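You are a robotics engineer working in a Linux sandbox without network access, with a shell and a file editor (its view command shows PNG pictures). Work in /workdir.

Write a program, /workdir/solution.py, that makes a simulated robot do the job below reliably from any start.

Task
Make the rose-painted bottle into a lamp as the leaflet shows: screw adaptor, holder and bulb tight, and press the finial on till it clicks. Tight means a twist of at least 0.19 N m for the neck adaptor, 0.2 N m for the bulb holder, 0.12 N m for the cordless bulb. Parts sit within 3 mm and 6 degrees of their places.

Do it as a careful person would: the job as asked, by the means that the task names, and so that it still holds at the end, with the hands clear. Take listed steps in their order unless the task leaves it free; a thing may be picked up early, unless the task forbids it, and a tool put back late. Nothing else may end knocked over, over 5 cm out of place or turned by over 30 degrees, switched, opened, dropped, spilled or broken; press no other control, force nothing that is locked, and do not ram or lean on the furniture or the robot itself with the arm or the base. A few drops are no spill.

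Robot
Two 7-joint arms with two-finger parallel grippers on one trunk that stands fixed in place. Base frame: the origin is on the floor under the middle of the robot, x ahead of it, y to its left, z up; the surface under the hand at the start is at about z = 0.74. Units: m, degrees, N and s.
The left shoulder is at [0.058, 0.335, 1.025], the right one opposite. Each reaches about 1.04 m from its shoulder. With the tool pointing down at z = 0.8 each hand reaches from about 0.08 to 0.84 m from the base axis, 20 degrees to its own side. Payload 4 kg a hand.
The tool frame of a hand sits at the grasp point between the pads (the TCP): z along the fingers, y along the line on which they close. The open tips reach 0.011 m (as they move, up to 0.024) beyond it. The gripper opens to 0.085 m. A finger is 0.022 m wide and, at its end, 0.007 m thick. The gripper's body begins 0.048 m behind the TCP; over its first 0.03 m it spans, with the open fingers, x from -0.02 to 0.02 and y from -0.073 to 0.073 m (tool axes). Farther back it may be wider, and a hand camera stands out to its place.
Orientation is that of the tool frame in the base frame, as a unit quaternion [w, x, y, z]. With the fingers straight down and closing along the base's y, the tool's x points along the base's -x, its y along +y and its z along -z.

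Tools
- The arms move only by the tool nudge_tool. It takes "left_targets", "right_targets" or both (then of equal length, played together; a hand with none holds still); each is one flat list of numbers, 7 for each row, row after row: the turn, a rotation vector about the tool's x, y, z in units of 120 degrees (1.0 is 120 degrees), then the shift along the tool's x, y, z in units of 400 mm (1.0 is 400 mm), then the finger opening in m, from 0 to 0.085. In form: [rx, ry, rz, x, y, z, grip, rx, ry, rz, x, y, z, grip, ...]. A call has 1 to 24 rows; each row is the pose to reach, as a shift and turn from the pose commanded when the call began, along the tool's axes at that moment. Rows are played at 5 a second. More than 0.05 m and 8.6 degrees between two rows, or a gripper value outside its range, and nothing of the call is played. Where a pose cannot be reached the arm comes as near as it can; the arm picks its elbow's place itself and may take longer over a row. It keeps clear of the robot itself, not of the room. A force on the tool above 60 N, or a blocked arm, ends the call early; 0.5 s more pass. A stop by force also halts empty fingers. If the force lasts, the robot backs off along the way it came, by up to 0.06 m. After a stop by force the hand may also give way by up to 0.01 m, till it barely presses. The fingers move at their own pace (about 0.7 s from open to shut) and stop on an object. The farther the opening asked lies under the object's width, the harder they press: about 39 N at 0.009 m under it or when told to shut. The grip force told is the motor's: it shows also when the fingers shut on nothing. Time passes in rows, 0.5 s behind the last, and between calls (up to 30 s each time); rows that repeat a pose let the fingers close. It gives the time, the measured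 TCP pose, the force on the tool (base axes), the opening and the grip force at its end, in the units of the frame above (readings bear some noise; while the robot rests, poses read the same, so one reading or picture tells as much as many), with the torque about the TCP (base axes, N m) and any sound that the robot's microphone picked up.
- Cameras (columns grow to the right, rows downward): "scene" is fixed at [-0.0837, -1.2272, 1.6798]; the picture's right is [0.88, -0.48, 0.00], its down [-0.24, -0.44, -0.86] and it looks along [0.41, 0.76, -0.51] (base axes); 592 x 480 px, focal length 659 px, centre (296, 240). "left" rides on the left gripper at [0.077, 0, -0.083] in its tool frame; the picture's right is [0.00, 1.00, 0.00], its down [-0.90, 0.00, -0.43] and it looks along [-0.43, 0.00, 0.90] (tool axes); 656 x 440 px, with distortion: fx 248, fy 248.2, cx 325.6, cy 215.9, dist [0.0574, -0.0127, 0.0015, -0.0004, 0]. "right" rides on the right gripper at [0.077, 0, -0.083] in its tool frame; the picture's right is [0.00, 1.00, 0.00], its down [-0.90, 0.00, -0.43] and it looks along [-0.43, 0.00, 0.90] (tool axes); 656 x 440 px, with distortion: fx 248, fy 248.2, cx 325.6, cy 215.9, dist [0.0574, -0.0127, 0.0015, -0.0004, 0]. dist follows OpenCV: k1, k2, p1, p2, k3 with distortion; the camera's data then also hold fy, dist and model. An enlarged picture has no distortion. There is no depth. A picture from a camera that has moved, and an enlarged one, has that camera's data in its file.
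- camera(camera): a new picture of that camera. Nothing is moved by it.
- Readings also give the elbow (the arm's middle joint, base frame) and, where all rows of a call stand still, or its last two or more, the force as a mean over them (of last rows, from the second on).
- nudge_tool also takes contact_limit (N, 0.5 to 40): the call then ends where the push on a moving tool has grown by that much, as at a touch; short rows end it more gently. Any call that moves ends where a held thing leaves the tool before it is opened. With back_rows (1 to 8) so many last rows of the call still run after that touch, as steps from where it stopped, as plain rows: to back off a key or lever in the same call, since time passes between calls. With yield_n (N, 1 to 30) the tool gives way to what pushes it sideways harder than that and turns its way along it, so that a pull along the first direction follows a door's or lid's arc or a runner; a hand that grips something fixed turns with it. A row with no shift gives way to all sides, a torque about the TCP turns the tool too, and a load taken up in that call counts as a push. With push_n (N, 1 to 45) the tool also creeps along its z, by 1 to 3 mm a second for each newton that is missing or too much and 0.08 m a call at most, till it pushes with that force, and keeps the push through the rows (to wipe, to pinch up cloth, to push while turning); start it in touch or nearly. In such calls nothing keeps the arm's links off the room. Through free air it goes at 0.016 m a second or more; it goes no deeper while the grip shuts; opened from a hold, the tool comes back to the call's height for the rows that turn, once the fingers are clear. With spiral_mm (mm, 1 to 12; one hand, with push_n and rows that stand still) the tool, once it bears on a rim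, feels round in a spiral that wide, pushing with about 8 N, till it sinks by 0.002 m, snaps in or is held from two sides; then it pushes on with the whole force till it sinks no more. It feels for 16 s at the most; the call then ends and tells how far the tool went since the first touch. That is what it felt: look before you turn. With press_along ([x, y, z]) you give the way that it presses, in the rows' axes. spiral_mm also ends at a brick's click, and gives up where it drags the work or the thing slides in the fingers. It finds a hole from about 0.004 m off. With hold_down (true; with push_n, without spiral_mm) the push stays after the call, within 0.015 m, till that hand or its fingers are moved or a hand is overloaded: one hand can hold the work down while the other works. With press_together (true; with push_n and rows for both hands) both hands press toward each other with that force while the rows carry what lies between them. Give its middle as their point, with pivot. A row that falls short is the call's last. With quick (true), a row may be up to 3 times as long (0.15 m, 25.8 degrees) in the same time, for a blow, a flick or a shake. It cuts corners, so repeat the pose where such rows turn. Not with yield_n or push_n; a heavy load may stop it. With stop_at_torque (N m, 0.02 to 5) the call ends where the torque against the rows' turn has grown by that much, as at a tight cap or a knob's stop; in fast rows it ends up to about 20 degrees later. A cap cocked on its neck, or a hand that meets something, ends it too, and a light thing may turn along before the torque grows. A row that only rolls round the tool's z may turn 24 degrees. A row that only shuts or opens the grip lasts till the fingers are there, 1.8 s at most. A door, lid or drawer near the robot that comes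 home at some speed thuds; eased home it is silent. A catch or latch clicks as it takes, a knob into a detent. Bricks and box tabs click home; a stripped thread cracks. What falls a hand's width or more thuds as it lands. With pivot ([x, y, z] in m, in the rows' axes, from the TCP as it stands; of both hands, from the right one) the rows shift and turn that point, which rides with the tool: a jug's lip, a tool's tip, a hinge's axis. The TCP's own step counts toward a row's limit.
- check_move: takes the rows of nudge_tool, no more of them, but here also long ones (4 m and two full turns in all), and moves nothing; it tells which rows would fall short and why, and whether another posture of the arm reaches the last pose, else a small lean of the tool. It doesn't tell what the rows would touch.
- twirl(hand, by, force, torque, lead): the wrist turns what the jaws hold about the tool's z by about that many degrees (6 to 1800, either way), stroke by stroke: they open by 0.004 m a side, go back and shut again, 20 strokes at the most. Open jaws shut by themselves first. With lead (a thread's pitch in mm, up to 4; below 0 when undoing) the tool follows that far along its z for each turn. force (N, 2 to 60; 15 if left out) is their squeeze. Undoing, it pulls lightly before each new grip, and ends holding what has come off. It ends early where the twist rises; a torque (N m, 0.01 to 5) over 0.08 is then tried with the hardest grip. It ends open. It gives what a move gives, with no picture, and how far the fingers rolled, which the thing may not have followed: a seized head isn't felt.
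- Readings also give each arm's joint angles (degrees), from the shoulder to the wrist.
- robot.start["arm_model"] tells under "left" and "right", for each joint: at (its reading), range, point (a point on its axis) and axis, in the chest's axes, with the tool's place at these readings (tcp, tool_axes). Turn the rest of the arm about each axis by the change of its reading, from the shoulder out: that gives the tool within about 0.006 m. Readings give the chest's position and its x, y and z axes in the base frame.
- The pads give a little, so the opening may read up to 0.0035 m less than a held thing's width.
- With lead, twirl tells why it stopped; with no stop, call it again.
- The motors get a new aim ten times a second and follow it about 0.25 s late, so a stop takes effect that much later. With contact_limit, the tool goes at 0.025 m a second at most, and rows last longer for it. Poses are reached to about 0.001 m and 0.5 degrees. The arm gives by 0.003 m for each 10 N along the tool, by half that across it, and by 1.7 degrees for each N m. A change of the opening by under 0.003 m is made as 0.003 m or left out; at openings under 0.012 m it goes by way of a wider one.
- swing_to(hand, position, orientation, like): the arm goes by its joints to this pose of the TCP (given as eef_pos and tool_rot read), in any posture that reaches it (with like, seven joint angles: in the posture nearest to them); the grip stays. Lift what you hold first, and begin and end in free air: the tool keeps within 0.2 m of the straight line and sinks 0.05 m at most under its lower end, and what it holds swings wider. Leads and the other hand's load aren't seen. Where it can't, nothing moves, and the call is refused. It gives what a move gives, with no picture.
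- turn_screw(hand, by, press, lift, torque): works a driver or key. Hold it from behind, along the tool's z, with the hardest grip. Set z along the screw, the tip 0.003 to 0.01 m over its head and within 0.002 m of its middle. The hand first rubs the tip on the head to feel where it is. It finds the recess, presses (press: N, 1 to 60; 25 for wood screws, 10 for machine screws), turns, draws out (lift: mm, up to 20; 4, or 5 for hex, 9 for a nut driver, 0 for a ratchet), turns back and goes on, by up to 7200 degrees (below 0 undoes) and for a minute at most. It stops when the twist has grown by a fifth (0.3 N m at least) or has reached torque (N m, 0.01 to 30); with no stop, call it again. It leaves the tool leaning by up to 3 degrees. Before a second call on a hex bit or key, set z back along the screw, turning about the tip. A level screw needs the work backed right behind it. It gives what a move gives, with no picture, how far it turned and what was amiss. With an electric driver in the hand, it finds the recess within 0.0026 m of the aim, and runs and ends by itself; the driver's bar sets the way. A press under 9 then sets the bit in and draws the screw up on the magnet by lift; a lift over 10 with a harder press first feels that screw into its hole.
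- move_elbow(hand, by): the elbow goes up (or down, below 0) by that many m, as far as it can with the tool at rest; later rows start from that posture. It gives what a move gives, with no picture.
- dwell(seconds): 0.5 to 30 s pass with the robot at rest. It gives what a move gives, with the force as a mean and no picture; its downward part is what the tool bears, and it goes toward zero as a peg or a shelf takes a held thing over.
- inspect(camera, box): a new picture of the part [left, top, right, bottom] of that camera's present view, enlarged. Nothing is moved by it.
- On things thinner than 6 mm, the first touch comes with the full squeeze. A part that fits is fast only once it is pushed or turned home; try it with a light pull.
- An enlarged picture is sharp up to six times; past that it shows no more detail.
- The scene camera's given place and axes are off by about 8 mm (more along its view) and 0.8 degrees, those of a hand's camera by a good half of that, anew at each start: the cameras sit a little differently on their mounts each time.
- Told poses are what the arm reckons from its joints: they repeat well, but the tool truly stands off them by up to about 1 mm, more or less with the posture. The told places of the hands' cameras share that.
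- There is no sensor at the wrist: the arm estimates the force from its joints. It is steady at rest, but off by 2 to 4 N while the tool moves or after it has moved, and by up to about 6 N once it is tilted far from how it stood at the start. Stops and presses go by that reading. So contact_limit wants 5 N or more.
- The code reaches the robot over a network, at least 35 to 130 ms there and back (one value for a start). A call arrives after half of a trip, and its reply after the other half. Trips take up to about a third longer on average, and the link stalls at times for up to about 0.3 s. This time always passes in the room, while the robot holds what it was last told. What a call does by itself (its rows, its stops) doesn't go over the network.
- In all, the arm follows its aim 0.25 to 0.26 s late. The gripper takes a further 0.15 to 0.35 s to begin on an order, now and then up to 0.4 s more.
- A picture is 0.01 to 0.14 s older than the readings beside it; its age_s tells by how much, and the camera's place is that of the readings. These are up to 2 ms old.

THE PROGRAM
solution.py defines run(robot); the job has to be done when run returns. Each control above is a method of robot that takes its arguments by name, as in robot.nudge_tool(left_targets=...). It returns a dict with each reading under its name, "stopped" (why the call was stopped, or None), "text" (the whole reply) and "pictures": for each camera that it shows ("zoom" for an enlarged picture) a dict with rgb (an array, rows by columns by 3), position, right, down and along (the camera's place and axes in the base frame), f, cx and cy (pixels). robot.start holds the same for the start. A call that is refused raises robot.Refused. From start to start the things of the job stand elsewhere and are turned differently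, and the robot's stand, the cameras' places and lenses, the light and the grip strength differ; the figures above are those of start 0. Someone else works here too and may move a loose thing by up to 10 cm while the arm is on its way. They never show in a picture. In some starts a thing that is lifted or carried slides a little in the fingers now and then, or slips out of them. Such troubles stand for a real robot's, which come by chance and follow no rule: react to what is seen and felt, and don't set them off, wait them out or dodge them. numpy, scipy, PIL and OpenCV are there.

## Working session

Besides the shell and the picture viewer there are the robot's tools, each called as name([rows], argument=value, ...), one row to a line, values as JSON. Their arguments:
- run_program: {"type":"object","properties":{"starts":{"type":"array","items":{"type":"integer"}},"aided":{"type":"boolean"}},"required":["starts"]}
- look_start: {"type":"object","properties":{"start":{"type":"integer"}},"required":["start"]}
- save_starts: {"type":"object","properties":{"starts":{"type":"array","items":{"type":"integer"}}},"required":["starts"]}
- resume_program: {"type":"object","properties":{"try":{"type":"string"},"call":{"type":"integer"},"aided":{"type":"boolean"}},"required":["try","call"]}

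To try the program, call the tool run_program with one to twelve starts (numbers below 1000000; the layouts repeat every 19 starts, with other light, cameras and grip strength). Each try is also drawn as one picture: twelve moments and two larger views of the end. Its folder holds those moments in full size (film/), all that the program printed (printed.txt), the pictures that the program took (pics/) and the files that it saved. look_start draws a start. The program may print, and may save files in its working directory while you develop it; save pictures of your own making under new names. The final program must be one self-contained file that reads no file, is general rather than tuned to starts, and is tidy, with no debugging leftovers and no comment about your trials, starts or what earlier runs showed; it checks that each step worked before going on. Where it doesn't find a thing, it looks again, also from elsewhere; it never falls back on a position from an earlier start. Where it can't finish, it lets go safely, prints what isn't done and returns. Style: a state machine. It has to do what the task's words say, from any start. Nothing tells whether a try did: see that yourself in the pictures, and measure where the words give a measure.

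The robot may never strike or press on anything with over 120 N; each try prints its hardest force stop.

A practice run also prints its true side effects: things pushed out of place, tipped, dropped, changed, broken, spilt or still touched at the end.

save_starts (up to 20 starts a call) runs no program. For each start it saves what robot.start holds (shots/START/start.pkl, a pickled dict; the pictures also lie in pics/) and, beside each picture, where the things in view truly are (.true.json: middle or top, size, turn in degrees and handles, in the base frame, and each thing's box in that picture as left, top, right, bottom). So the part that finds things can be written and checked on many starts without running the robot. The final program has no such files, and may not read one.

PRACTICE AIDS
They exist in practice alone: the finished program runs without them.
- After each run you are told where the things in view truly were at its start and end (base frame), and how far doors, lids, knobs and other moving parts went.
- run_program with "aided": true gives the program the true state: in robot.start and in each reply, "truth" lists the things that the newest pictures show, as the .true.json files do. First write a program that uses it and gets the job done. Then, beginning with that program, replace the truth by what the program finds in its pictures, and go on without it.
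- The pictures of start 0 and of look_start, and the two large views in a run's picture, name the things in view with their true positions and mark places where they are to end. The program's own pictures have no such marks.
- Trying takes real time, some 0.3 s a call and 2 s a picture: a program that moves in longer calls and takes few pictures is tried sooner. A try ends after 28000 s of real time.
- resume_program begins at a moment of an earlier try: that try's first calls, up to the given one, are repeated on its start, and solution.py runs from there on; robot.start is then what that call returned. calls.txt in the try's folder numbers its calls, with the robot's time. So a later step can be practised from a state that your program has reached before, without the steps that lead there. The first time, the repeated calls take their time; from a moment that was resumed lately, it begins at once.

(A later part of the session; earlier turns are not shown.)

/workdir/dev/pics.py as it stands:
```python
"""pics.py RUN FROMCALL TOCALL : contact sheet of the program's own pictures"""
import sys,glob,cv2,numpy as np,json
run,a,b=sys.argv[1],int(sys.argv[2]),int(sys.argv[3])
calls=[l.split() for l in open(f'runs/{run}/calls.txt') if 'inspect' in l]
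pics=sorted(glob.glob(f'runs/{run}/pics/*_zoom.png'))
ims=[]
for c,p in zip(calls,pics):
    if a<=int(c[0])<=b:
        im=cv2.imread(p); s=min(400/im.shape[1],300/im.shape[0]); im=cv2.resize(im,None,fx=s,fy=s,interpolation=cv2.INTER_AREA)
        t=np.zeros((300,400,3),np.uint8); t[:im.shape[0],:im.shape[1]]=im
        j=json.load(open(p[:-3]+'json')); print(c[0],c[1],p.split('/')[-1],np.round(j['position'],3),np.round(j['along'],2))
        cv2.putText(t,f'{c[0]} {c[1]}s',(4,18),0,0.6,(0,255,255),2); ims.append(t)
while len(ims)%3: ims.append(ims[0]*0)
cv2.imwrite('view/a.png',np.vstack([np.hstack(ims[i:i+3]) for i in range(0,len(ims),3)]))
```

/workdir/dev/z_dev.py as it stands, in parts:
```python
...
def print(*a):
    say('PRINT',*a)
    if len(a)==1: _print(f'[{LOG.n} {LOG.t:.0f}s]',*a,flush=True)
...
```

View /workdir/runs/054_start302/film.png

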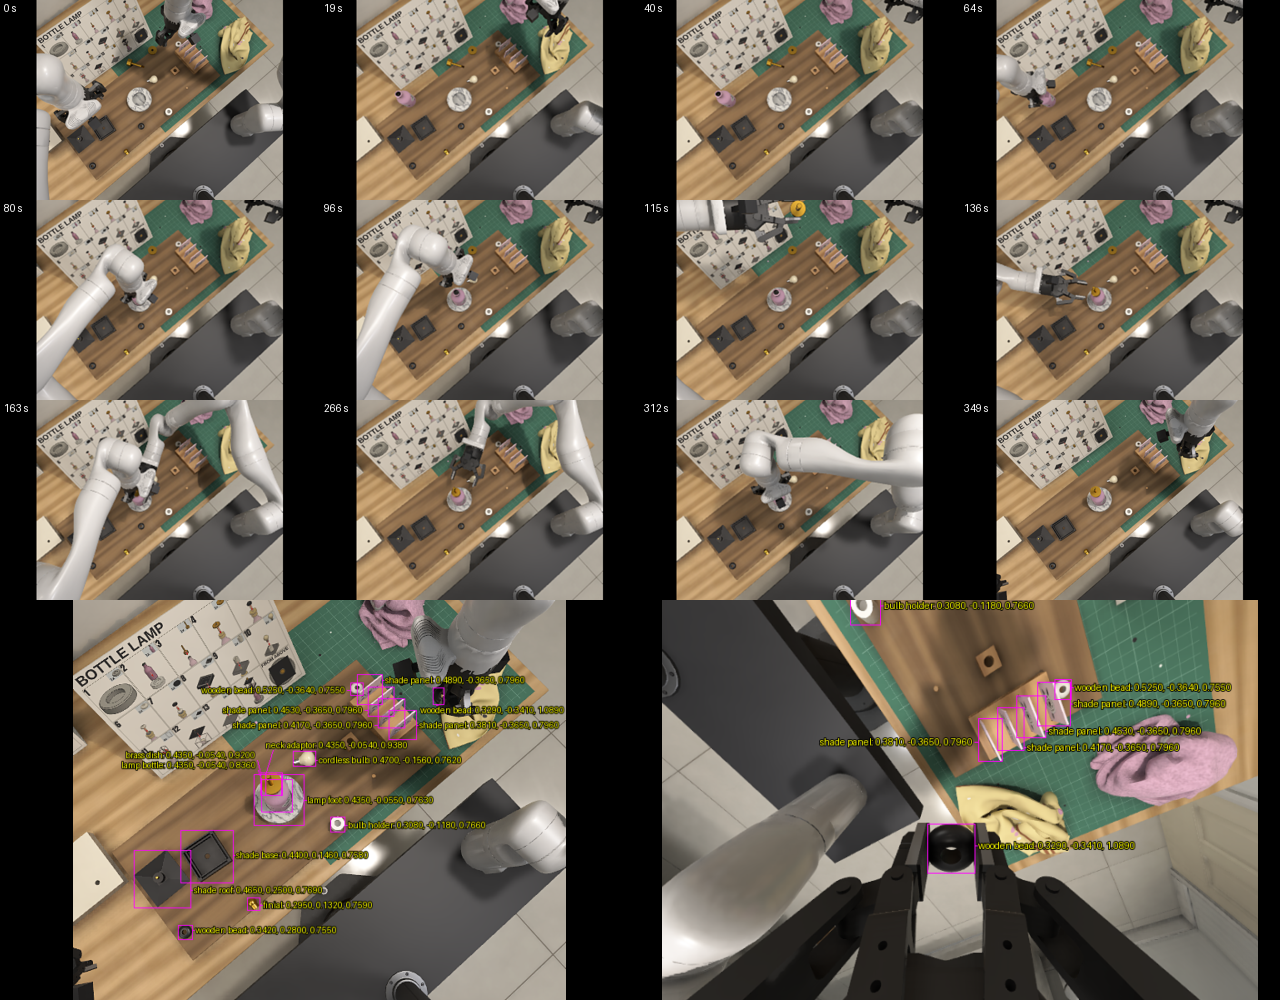

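View /workdir/runs/054_start300/film.png

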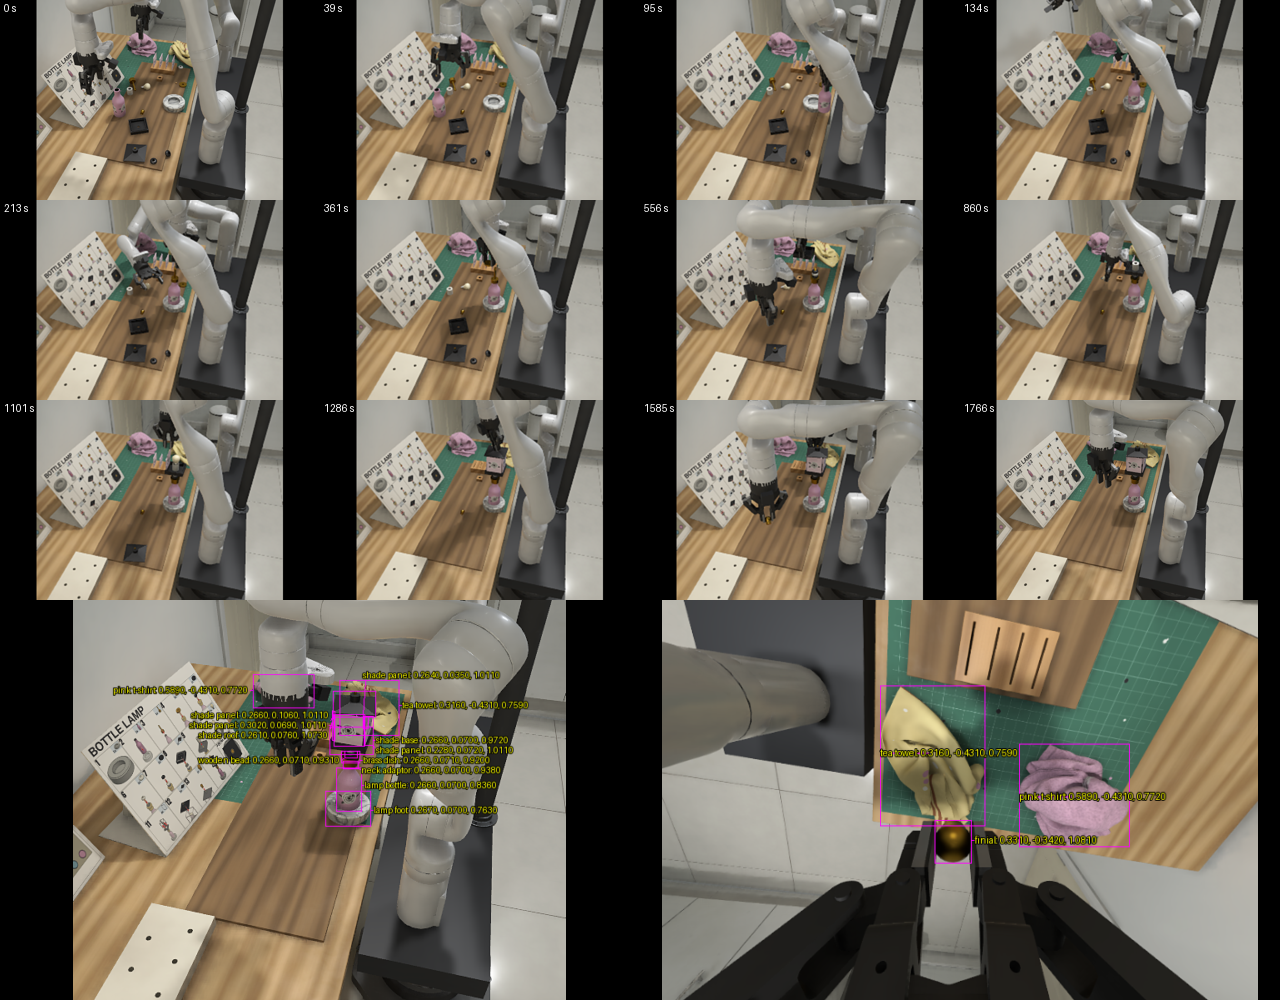

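```bash
cd /workdir && python dev/pics.py 054_start302 170 205 && cp view/a.png view/b.png && cat runs/054_start300/printed.txt | tail -3 && awk '$1>=770' runs/054_start300/calls.txt | awk '{printf "%s:%s:%s ", $1,$2,substr($4,1,3)}'; ls runs/054_start300 runs/054_start300/film; head -c 600 runs/054_start300/pics/010_zoom.json
```

```text
175 310.5 204_zoom.png [ 0.363 -0.034  1.061] [ 0.41 -0.12 -0.9 ]
180 317.5 210_zoom.png [ 0.313 -0.     0.917] [ 0.33  0.42 -0.85]
184 321.0 214_zoom.png [ 0.283 -0.06   0.888] [ 0.33  0.42 -0.85]
192 330.4 223_zoom.png [ 0.281 -0.033  0.916] [ 0.33  0.27 -0.9 ]
196 335.8 227_zoom.png [ 0.423 -0.095  1.128] [ 0.41 -0.1  -0.91]
199 338.0 230_zoom.png [ 0.363 -0.034  1.128] [ 0.41 -0.12 -0.91]
202 340.2 233_zoom.png [ 0.362 -0.033  1.096] [ 0.41 -0.11 -0.9 ]
step 15: the roof is not where it was
step 15: the roof is not where it was
Not done: finial
770:1320.4:swi 771:1321.9:swi 772:1323.0:dwe 773:1323.0:ins 774:1324.6:swi 775:1325.7:swi 776:1326.7:dwe 777:1326.8:ins 778:1327.9:nud 779:1332.0:swi 780:1333.1:dwe 781:1333.1:ins 782:1335.1:swi 783:1338.0:swi 784:1343.3:swi 785:1346.3:swi 786:1349.3:swi 787:1350.3:dwe 788:1350.4:ins 789:1354.3:swi 790:1357.4:swi 791:1360.1:swi 792:1363.0:swi 793:1364.7:swi 794:1365.8:dwe 795:1365.8:ins 796:1369.5:swi 797:1371.2:swi 798:1372.2:dwe 799:1372.3:ins 800:1377.1:swi 801:1380.8:swi 802:1384.3:swi 803:1385.4:dwe 804:1385.5:ins 805:1386.6:nud 806:1387.7:dwe 807:1387.7:ins 808:1389.2:nud 809:1393.2:swi 810:1394.3:dwe 811:1394.3:ins 812:1396.5:swi 813:1398.8:swi 814:1403.4:swi 815:1404.5:dwe 816:1404.5:ins 817:1410.0:swi 818:1412.0:swi 819:1413.0:dwe 820:1413.1:ins 821:1414.5:nud 822:1415.6:dwe 823:1415.7:ins 824:1420.6:swi 825:1424.2:swi 826:1425.3:dwe 827:1425.3:ins 828:1426.8:swi 829:1427.9:swi 830:1429.0:dwe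 831:1429.0:ins 832:1430.2:nud 833:1434.3:swi 834:1435.3:dwe 835:1435.3:ins 836:1436.7:swi 837:1440.4:swi 838:1444.7:swi 839:1445.8:dwe 840:1445.8:ins 841:1453.3:swi 842:1458.7:swi 843:1459.7:swi 844:1460.8:dwe 845:1460.8:ins 846:1464.8:swi 847:1469.4:swi 848:1473.2:swi 849:1474.2:dwe 850:1474.3:ins 851:1479.0:swi 852:1482.6:swi 853:1483.6:dwe 854:1483.7:ins 855:1484.9:nud 856:1485.9:dwe 857:1486.0:ins 858:1487.4:nud 859:1491.5:swi 860:1492.5:dwe 861:1492.6:ins 862:1493.9:swi 863:1497.4:swi 864:1501.8:swi 865:1502.8:dwe 866:1502.8:ins 867:1508.0:swi 868:1515.0:swi 869:1516.0:dwe 870:1516.0:ins 871:1519.5:swi 872:1524.5:swi 873:1528.4:swi 874:1529.4:dwe 875:1529.5:ins 876:1534.1:swi 877:1537.6:swi 878:1538.7:dwe 879:1538.7:ins 880:1540.2:swi 881:1541.3:swi 882:1542.4:dwe 883:1542.4:ins 884:1543.7:nud 885:1547.8:swi 886:1548.8:dwe 887:1548.8:ins 888:1551.4:swi 889:1553.6:swi 890:1558.0:swi 891:1559.1:dwe 892:1559.1:ins 893:1568.0:swi 894:1571.6:swi 895:1572.7:dwe 896:1572.7:ins 897:1577.2:swi 898:1581.5:swi 899:1585.1:swi 900:1586.1:dwe 901:1586.2:ins 902:1592.3:swi 903:1597.5:nud 904:1598.6:nud 905:1599.7:nud 906:1600.9:nud 907:1606.7:swi 908:1607.9:nud 909:1609.7:swi 910:1613.2:swi 911:1614.2:dwe 912:1614.3:ins 913:1615.4:nud 914:1616.5:dwe 915:1616.5:ins 916:1619.2:nud 917:1620.0:nud 918:1622.3:nud 919:1623.7:nud 920:1625.2:nud 921:1626.2:dwe 922:1626.3:ins 923:1629.8:nud 924:1630.9:dwe 925:1630.9:ins 926:1632.8:swi 927:1634.6:swi 928:1635.7:dwe 929:1635.7:ins 930:1637.0:nud 931:1639.2:swi 932:1641.3:swi 933:1642.4:dwe 934:1642.4:ins 935:1645.9:swi 936:1649.1:swi 937:1654.5:swi 938:1655.6:dwe 939:1655.6:ins 940:1660.7:swi 941:1661.7:dwe 942:1661.8:ins 943:1664.4:swi 944:1668.3:swi 945:1672.1:swi 946:1673.2:dwe 947:1673.2:ins 948:1677.1:swi 949:1680.2:swi 950:1683.3:swi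 951:1686.5:swi 952:1689.4:swi 953:1690.4:dwe 954:1690.5:ins 955:1691.7:nud 956:1692.7:dwe 957:1692.8:ins 958:1694.0:nud 959:1697.1:swi 960:1700.0:swi 961:1702.9:swi 962:1705.8:swi 963:1706.9:dwe 964:1706.9:ins 965:1710.4:swi 966:1713.5:swi 967:1717.0:swi 968:1718.1:dwe 969:1718.1:ins 970:1722.5:swi 971:1725.7:swi 972:1727.9:swi 973:1728.9:dwe 974:1729.0:ins 975:1731.5:nud 976:1732.5:dwe 977:1732.5:ins 978:1739.9:swi 979:1743.5:swi 980:1746.9:swi 981:1748.0:dwe 982:1748.0:ins 983:1749.2:nud 984:1750.2:dwe 985:1750.3:ins 986:1751.5:nud 987:1754.0:swi 988:1756.4:swi 989:1757.4:dwe 990:1757.5:ins 991:1762.4:swi 992:1766.2:swi runs/054_start300:
calls.txt
film
film.png
pics
printed.txt
solution.py

runs/054_start300/film:
00_0s.png
01_39s.png
02_95s.png
03_134s.png
04_213s.png
05_361s.png
06_556s.png
07_860s.png
08_1101s.png
09_1286s.png
10_1585s.png
11_1766s.pnghead: cannot open 'runs/054_start300/pics/010_zoom.json' for reading: No such file or directory
```

View /workdir/view/b.png

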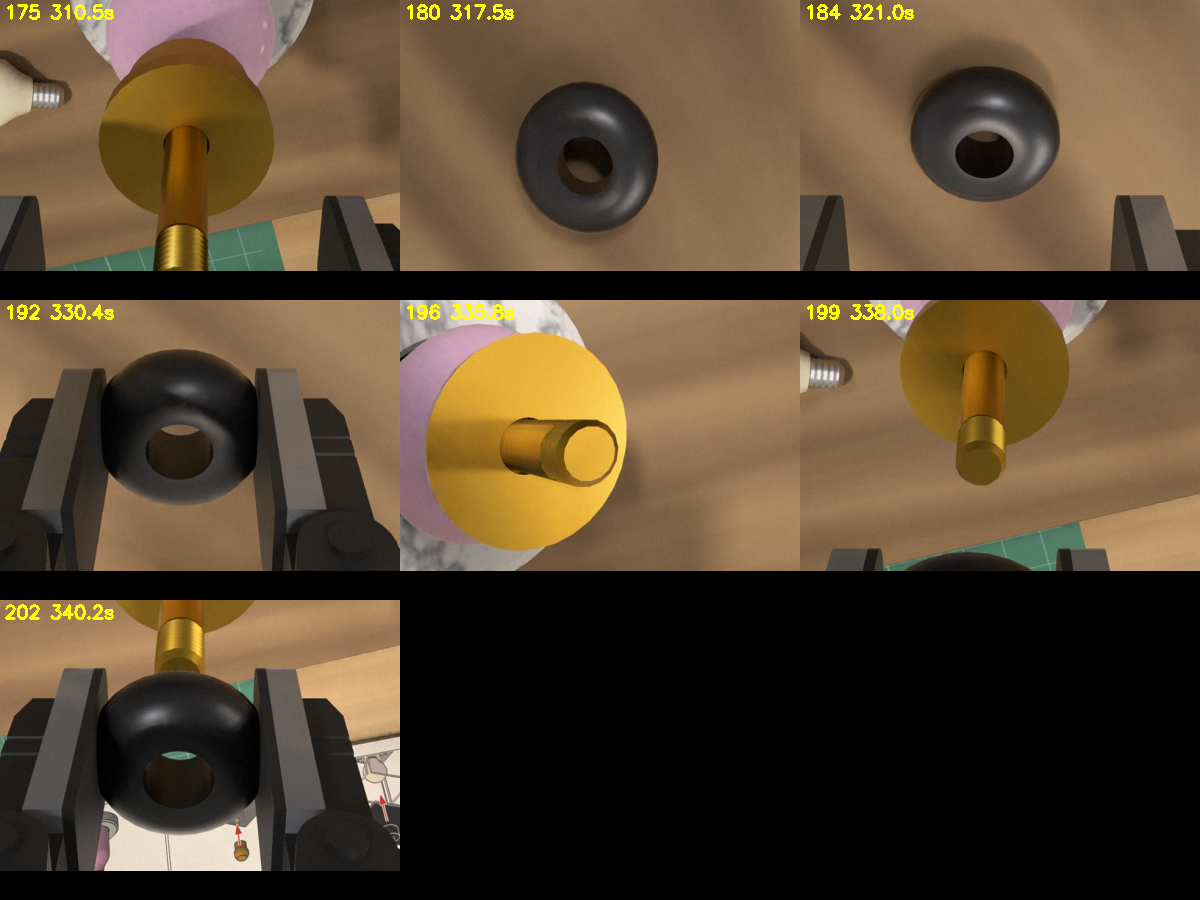

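```bash
cd /workdir && cat dev/off.py | cut -c1-220 && python dev/pics.py 054_start300 715 790 && awk '$1>=715 && $1<=775' runs/054_start300/calls.txt | awk '{printf "%s:%s:%s ", $1,$2,substr($4,1,3)}'
```

```text
import glob,pickle,json,time,sys,os
for f in sorted(glob.glob('/workdir/src/*.py')): exec(compile(open(f).read(),f,'exec'))
np.set_printoptions(precision=4, suppress=True, linewidth=170)
def told(p): return pose(p['position'],Rotation.from_matrix(np.array([p['right'],p['down'],p['along']]).T).as_matrix())
NOM=pose((0.0768,0,-0.0824),Rotation.from_matrix(np.array([[0,1,0],[-0.9030,0,-0.4296],[-0.4296,0,0.9030]]).T).as_matrix())
def fixT(x): return pose(np.array(x[3:6])*MM,Rotation.from_rotvec(np.array(x[:3])*1e-3).as_matrix())
def survey_log(s): return pickle.load(open(glob.glob(f'/workdir/runs/0[01][089]_start{s}/log.pkl')[-1],'rb'))
def loadpic(path):
    p=json.load(open(path+'.json')); p['rgb']=cv2.imread(path+'.png')[...,::-1].copy(); return p
def overlay(view,body,others=(),img=None,col=(255,0,0),gamma=1.0,count=500):
    im=(255*(view.rgb/255.)**gamma).astype(np.uint8) if img is None else img
    pts,n,rim=contour(body,view,others,count)
    for p,r in zip(view.project(pts),rim): cv2.circle(im,(int(round(p[0])),int(round(p[1]))),0,col if r else (0,255,255),-1)
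    return im
def mont(ims,cols,path='/workdir/view/a.png',sc=1.0):
    L=[cv2.resize(i,None,fx=sc,fy=sc,interpolation=cv2.INTER_AREA) if sc!=1 else i for i in ims]
    h=max(i.shape[0] for i in L); w=max(i.shape[1] for i in L)
    L=[cv2.copyMakeBorder(i,0,h-i.shape[0],0,w-i.shape[1],0) for i in L]
    while len(L)%cols: L.append(np.zeros_like(L[0]))
    cv2.imwrite(path,np.vstack([np.hstack(L[i:i+cols]) for i in range(0,len(L),cols)])[...,::-1])
def truth(s):
    seen={}
    for cam in ['scene','left','right']:
        for t in json.load(open(f'/workdir/shots/{s}/pics/000_{cam}.true.json'))['things']: seen[(t['name'],tuple(t['centre']))]=t
    out=list(seen.values())
    if s==6: out.append(dict(name='wooden bead',centre=[0.223,0.17,0.749],tilt=25,yaw=0))
    return out
def plane(view,origin,ex,ey,ur,vr,ppm,gridmm=10,gamma=0.8):
    u=np.arange(ur[0],ur[1],1/ppm); v=np.arange(vr[1],vr[0],-1/ppm)
    P=np.array(origin)+u[None,:,None]*MM*np.array(ex)+v[:,None,None]*MM*np.array(ey)
    px=view.project(P); im=sample(view.rgb,px)*view.within(px)[...,None]; im=(255*(im/255.)**gamma).astype(np.uint8)
    for a in np.arange(np.ceil(ur[0]/gridmm)*gridmm,ur[1],gridmm):
        x=int(round((a-ur[0])*ppm)); im[::4,x:x+1]=(0,0,255); cv2.putText(im,str(int(a)),(x+1,10),0,0.33,(255,0,0),1)
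    for a in np.arange(np.ceil(vr[0]/gridmm)*gridmm,vr[1],gridmm):
        y=int(round((vr[1]-a)*ppm)); im[y:y+1,::4]=(0,0,255); cv2.putText(im,str(int(a)),(0,y-1),0,0.33,(255,0,0),1)
    return im
def survey_views(s):
    X=pickle.load(open('/workdir/dev/mounts.pkl','rb'))[1]
    return [View(l['pic'],told(l['pic'])@fixT(X[2*s+(l['hand']=='left')])) for l in survey_log(s) if l['tag']=='survey']
def survey_views(s):
    L=survey_log(s); out=[]
    for hand in('right','left'):
        l=[l for l in L if l['tag']=='fing' and l['hand']==hand][0]
        M,grey,sc=calibrate(l['pic'],l['read'][hand+'_opening'])
        V=[]
        for l in L:
            if l['tag']=='survey' and l['hand']==hand:
                tool=told(l['pic'])@inv(MOUNT); V.append(View(l['pic'],tool@M,moved(hand_solids(WIDE),tool)))
        w=wood_hue(V,grey)
        for v in V: v.wood=w; v.cal=(M,grey,sc)
        out+=V
    return out
def world(s):
    d=pickle.load(open(f'/tmp/world{s}.pkl','rb')); K={k.name:k for k in (FOOT,BOTTLE,ROOF,BASE,ADAPTOR,DISH,HOLDER,BULB,WHITE_BEAD,BLACK_BEAD,FINIAL,PANEL)}
    W=World([K[n] for n,_ in d['poses']]); W.board=d['board']; W.field=d['field']
    for p,(n,T) in zip(W.parts,d['poses']): p.pose=T
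    return W
719 1254.5 708_zoom.png [0.247 0.088 1.226] [-0.01 -0.43 -0.9 ]
722 1256.7 711_zoom.png [0.218 0.117 1.166] [-0.01 -0.43 -0.9 ]
730 1266.0 714_zoom.png [0.217 0.149 1.165] [-0.01 -0.43 -0.9 ]
734 1272.3 728_zoom.png [0.23 0.15 1.18] [-0.01 -0.44 -0.9 ]
737 1275.0 733_zoom.png [ 0.379 -0.196  0.996] [-0.   -0.43 -0.9 ]
740 1278.7 736_zoom.png [ 0.438 -0.137  0.965] [ 0.   -0.43 -0.9 ]
753 1292.8 744_zoom.png [ 0.438 -0.137  0.985] [ 0.   -0.43 -0.9 ]
758 1301.6 748_zoom.png [ 0.247 -0.037  1.165] [ 0.43 -0.01 -0.9 ]
761 1303.9 751_zoom.png [0.217 0.022 1.195] [ 0.43 -0.02 -0.9 ]
769 1312.8 754_zoom.png [0.188 0.023 1.166] [ 0.43 -0.01 -0.9 ]
773 1323.0 768_zoom.png [0.186 0.038 1.179] [ 0.43 -0.01 -0.9 ]
777 1326.8 774_zoom.png [0.399 0.404 0.933] [ 0.12  0.15 -0.98]
781 1333.1 777_zoom.png [0.339 0.374 0.933] [ 0.11  0.15 -0.98]
788 1350.4 785_zoom.png [0.334 0.365 0.954] [ 0.1   0.15 -0.98]
715:1249.2:swi 716:1250.6:nud 717:1253.3:nud 718:1254.4:dwe 719:1254.5:ins 720:1255.6:nud 721:1256.7:dwe 722:1256.7:ins 723:1258.3:nud 724:1259.1:nud 725:1261.4:nud 726:1262.2:nud 727:1263.5:nud 728:1264.9:nud 729:1265.9:dwe 730:1266.0:ins 731:1268.9:swi 732:1271.2:swi 733:1272.3:dwe 734:1272.3:ins 735:1273.9:nud 736:1275.0:dwe 737:1275.0:ins 738:1277.6:nud 739:1278.6:dwe 740:1278.7:ins 741:1280.1:nud 742:1280.9:nud 743:1281.6:nud 744:1282.4:nud 745:1283.1:nud 746:1285.3:nud 747:1286.0:nud 748:1287.8:nud 749:1289.4:nud 750:1290.5:nud 751:1291.7:nud 752:1292.7:dwe 753:1292.8:ins 754:1295.4:nud 755:1297.7:swi 756:1300.5:swi 757:1301.5:dwe 758:1301.6:ins 759:1302.8:swi 760:1303.8:dwe 761:1303.9:ins 762:1305.3:nud 763:1306.1:nud 764:1308.2:nud 765:1309.0:nud 766:1310.3:nud 767:1311.7:nud 768:1312.8:dwe 769:1312.8:ins 770:1320.4:swi 771:1321.9:swi 772:1323.0:dwe 773:1323.0:ins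 774:1324.6:swi 775:1325.7:swi 
```

View /workdir/view/a.png

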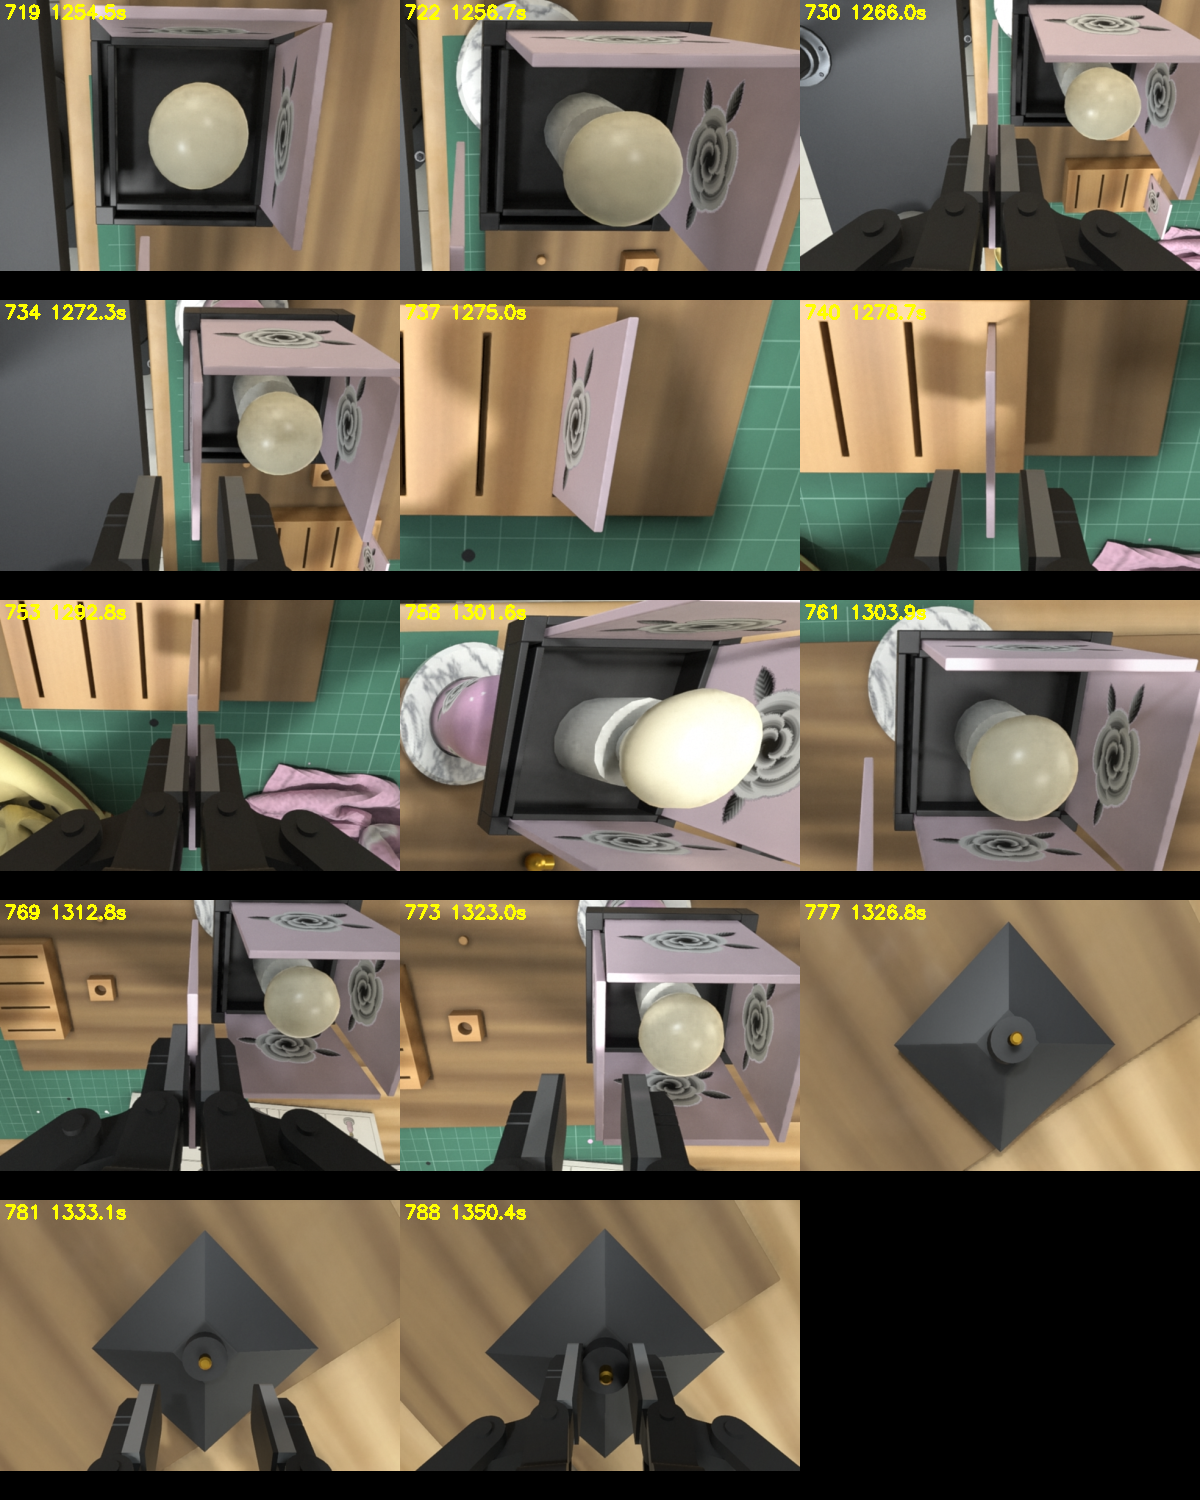

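```bash
cd /workdir && ls runs/054_start300/pics/*.png | wc -l; grep -c inspect runs/054_start300/calls.txt; ls runs/054_start300/pics | head -12; ls runs/054_start300/pics | tail -4; cat runs/054_start300/pics/785_zoom.json; ls runs/054_start302/pics/*.png | wc -l; grep -c inspect runs/054_start302/calls.txt;  ls runs/054_start302/pics | head -8
```

```text
187
184
000_left.json
000_left.png
000_right.json
000_right.png
000_scene.json
000_scene.png
005_zoom.json
005_zoom.png
007_zoom.json
007_zoom.png
011_zoom.json
011_zoom.png
994_zoom.json
994_zoom.png
999_zoom.json
999_zoom.png
{"position": [0.3342, 0.365, 0.9545], "right": [-0.8194, 0.5733, -0.0006], "down": [0.5638, 0.806, 0.1804], "along": [0.104, 0.1475, -0.9836], "f": 458.6, "cx": 328.9, "cy": 168.6, "age_s": 0.037}44
41
000_left.json
000_left.png
000_right.json
000_right.png
000_scene.json
000_scene.png
005_zoom.json
005_zoom.png
```

```bash
cd /workdir && sed -i "s#^pics=sorted(glob.glob(f'runs/{run}/pics/\*_zoom.png'))#pics=sorted(glob.glob(f'runs/{run}/pics/*_zoom.png'),key=lambda f:int(f.split('/')[-1].split('_')[0]))#" dev/pics.py && python dev/pics.py 054_start300 600 735 >/dev/null; python dev/pics.py 054_start300 660 790 | tail -32
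```

```text
660 1182.6 714_zoom.png [0.217 0.149 1.165] [-0.01 -0.43 -0.9 ]
674 1197.9 728_zoom.png [0.23 0.15 1.18] [-0.01 -0.44 -0.9 ]
679 1205.2 733_zoom.png [ 0.379 -0.196  0.996] [-0.   -0.43 -0.9 ]
682 1207.8 736_zoom.png [ 0.438 -0.137  0.965] [ 0.   -0.43 -0.9 ]
690 1216.5 744_zoom.png [ 0.438 -0.137  0.985] [ 0.   -0.43 -0.9 ]
693 1221.6 748_zoom.png [ 0.247 -0.037  1.165] [ 0.43 -0.01 -0.9 ]
696 1223.9 751_zoom.png [0.217 0.022 1.195] [ 0.43 -0.02 -0.9 ]
699 1226.1 754_zoom.png [0.188 0.023 1.166] [ 0.43 -0.01 -0.9 ]
713 1241.5 768_zoom.png [0.186 0.038 1.179] [ 0.43 -0.01 -0.9 ]
719 1254.5 774_zoom.png [0.399 0.404 0.933] [ 0.12  0.15 -0.98]
722 1256.7 777_zoom.png [0.339 0.374 0.933] [ 0.11  0.15 -0.98]
730 1266.0 785_zoom.png [0.334 0.365 0.954] [ 0.1   0.15 -0.98]
734 1272.3 789_zoom.png [ 0.289 -0.021  1.242] [ 0.14  0.13 -0.98]
737 1275.0 792_zoom.png [0.29  0.098 1.242] [ 0.13  0.13 -0.98]
740 1278.7 795_zoom.png [0.232 0.037 1.212] [ 0.13  0.13 -0.98]
753 1292.8 809_zoom.png [0.239 0.043 1.232] [ 0.14  0.13 -0.98]
758 1301.6 814_zoom.png [0.437 0.087 0.877] [-0.02  0.81 -0.59]
761 1303.9 817_zoom.png [0.407 0.027 0.847] [-0.03  0.81 -0.59]
769 1312.8 825_zoom.png [0.405 0.042 0.868] [-0.01  0.83 -0.56]
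773 1323.0 829_zoom.png [0.26  0.173 1.234] [-0.27 -0.48 -0.84]
777 1326.8 833_zoom.png [0.319 0.143 1.234] [-0.27 -0.48 -0.84]
781 1333.1 837_zoom.png [ 0.377 -0.119  1.228] [-0.36  0.63 -0.68]
788 1350.4 844_zoom.png [0.281 0.214 1.064] [-0.34 -0.24 -0.91]
```

```bash
cd /workdir && python dev/pics.py 054_start300 730 808 >/dev/null; awk '$1>=728 && $1<=756' runs/054_start300/calls.txt | awk '{printf "%s:%s:%s ", $1,$2,substr($4,1,3)}'
```

```text
728:1264.9:nud 729:1265.9:dwe 730:1266.0:ins 731:1268.9:swi 732:1271.2:swi 733:1272.3:dwe 734:1272.3:ins 735:1273.9:nud 736:1275.0:dwe 737:1275.0:ins 738:1277.6:nud 739:1278.6:dwe 740:1278.7:ins 741:1280.1:nud 742:1280.9:nud 743:1281.6:nud 744:1282.4:nud 745:1283.1:nud 746:1285.3:nud 747:1286.0:nud 748:1287.8:nud 749:1289.4:nud 750:1290.5:nud 751:1291.7:nud 752:1292.7:dwe 753:1292.8:ins 754:1295.4:nud 755:1297.7:swi 756:1300.5:swi 
```

View /workdir/view/a.png

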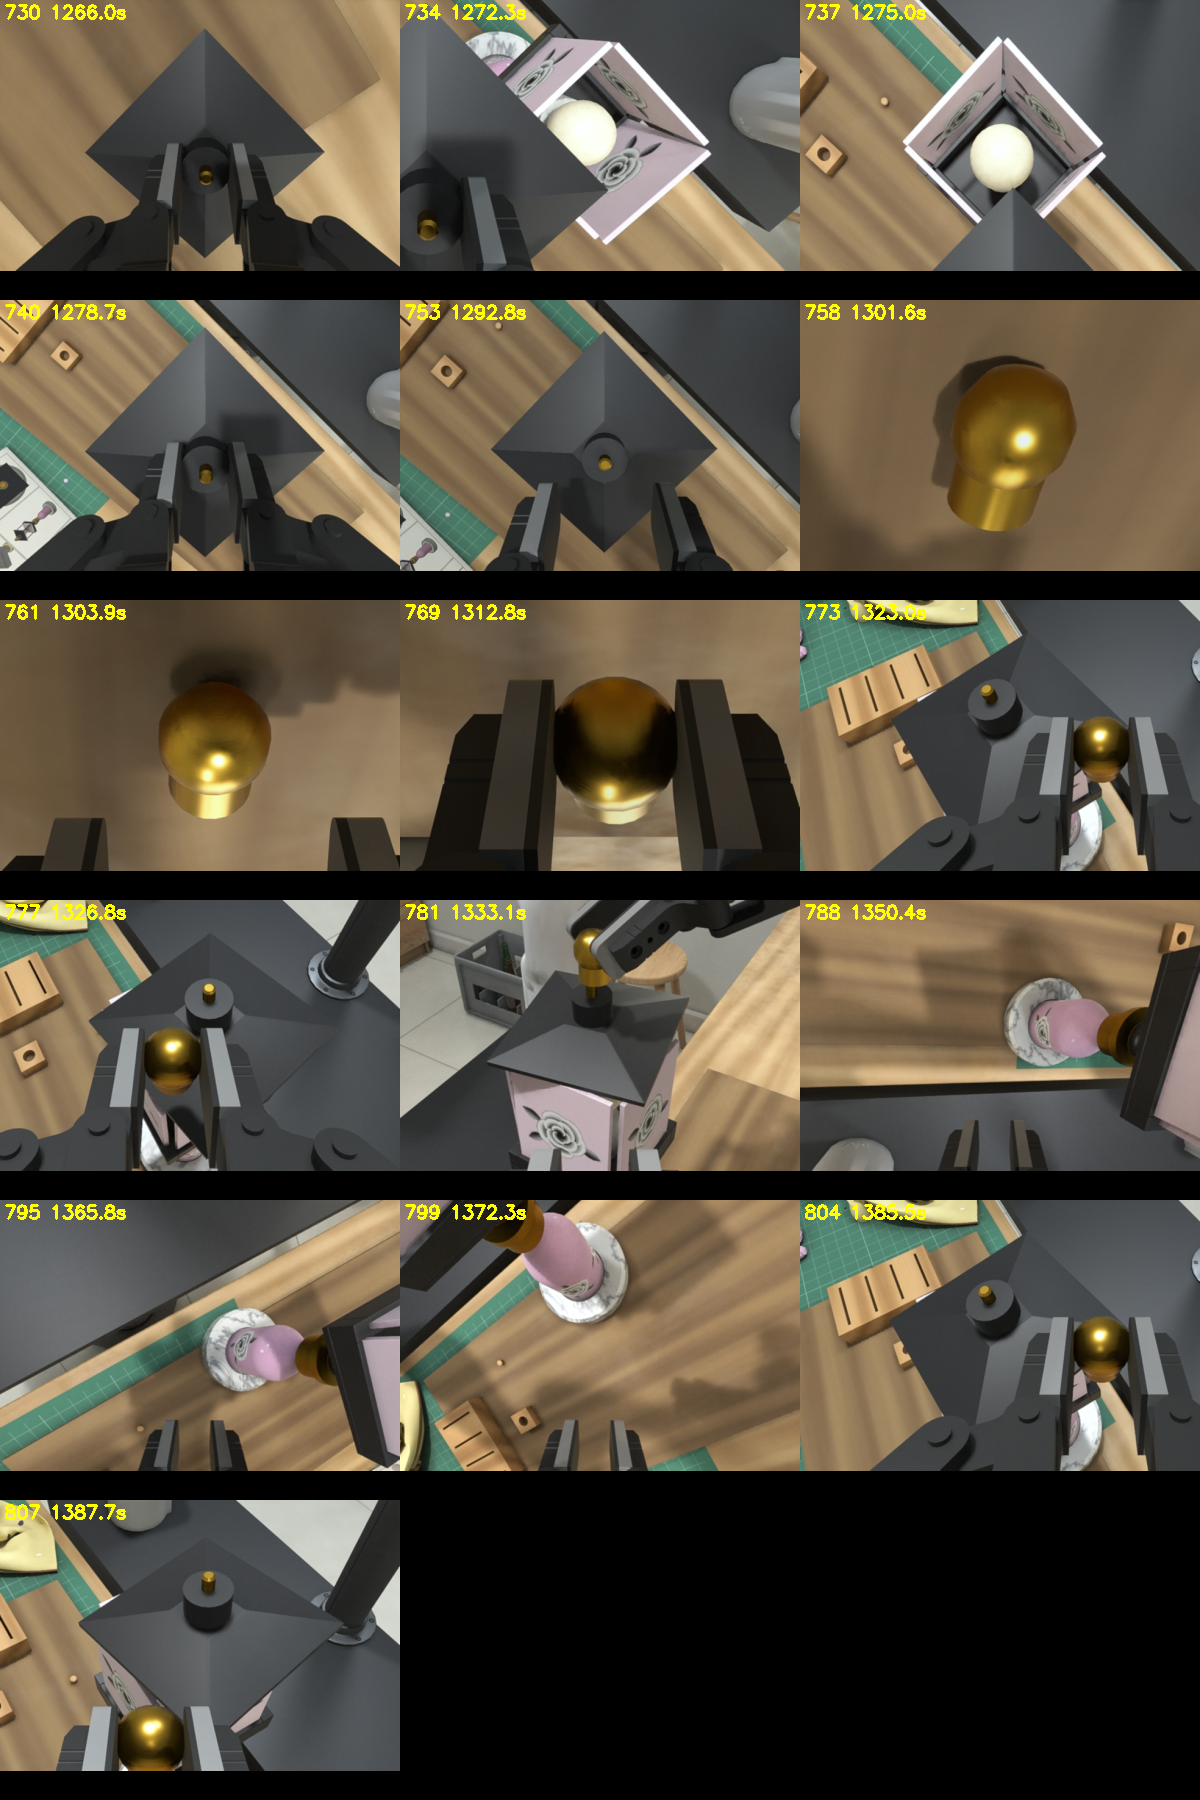

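```bash
cd /workdir && cat > solution.py <<'EOF'
def run(robot):
    s = robot.start
    for h in ('left', 'right'):
        print(h, s[h + '_joint angles'], s[h + '_eef_pos'], s[h + '_opening'], s[h + '_ft_force'])
    print(s['stopped'], s.get('heard'))
EOF
```

```text
(no output)
```

resume_program(try="054_start300", call=754)

```text
start 300: the program ran to its end; ended at 1287 s after 0 calls; force stops 0; side effects: none; picture: runs/055_start300/film.png
truly, at the start (base frame, m): lamp foot middle [0.267, 0.068, 0.763], turned -61.0 degrees; lamp bottle middle [0.508, 0.192, 0.824], turned 137.0 degrees; brass dish middle [0.251, -0.097, 0.753], turned 28.0 degrees; wooden bead middle [0.277, 0.425, 0.755], turned 6.0 degrees; wooden bead middle [0.294, -0.254, 0.755], turned -31.0 degrees; wooden bead middle [0.229, 0.371, 0.752], turned -71.0 degrees; shade base middle [0.394, 0.256, 0.758], turned 26.0 degrees; shade panel middle [0.331, -0.215, 0.796], turned -90.0 degrees; shade panel middle [0.367, -0.215, 0.796], turned -90.0 degrees; shade panel middle [0.403, -0.215, 0.796], turned -90.0 degrees; shade panel middle [0.439, -0.215, 0.796], turned -90.0 degrees; shade roof middle [0.361, 0.404, 0.769], turned 10.0 degrees; neck adaptor middle [0.508, -0.022, 0.762], turned 59.0 degrees; bulb holder middle [0.508, 0.038, 0.766], turned 83.0 degrees; cordless bulb middle [0.44, -0.023, 0.762], turned -22.0 degrees; finial middle [0.402, 0.163, 0.759], turned -180.0 degrees
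truly, at the end (base frame, m): lamp foot middle [0.267, 0.069, 0.763], turned -61.0 degrees; lamp bottle middle [0.267, 0.07, 0.836], turned 74.0 degrees; brass dish middle [0.267, 0.07, 0.92], turned 88.0 degrees; wooden bead middle [0.267, 0.07, 0.931], turned 18.0 degrees; shade base middle [0.268, 0.07, 0.972], turned -2.0 degrees; shade panel middle [0.305, 0.068, 1.011], turned -92.0 degrees; shade panel middle [0.269, 0.106, 1.011], turned 178.0 degrees; shade panel middle [0.233, 0.071, 1.011], turned -92.0 degrees; shade roof middle [0.266, 0.07, 1.076], turned -1.0 degrees; neck adaptor middle [0.267, 0.07, 0.938], turned 66.0 degrees; bulb holder middle [0.267, 0.07, 0.984], turned -46.0 degrees; cordless bulb middle [0.267, 0.07, 1.014], turned 16.0 degrees; finial middle [0.402, 0.163, 0.759], turned 180.0 degrees; tea towel middle [0.316, -0.431, 0.759], its own corners [[0.317, -0.382, 0.741], [0.395, -0.527, 0.742], [0.359, -0.51, 0.772], [0.211, -0.324, 0.741]], 24% lying open; lamp board middle [0.385, 0.095, 0.759], turned -90.0 degrees; pink t-shirt middle [0.589, -0.431, 0.772], its own corners (two of the hem, then the upper outer ends) [[0.501, -0.439, 0.742], [0.574, -0.426, 0.741], [0.634, -0.529, 0.741], [0.53, -0.355, 0.741]], the middle of its top edge [0.676, -0.454, 0.742], 21% lying open
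left [-27.7, 18.2, -84.7, 86.2, 3.5, 89.7, 80.4] [0.2773, 0.0807, 1.14] 0.0315 [0.8, 0.5, 0.7]
right [-100.0, 26.2, -95.7, 92.5, 26.2, 90.2, 104.1] [0.3311, -0.5212, 1.0997] 0.0167 [-0.5, 0.9, 0.7]
None None
```

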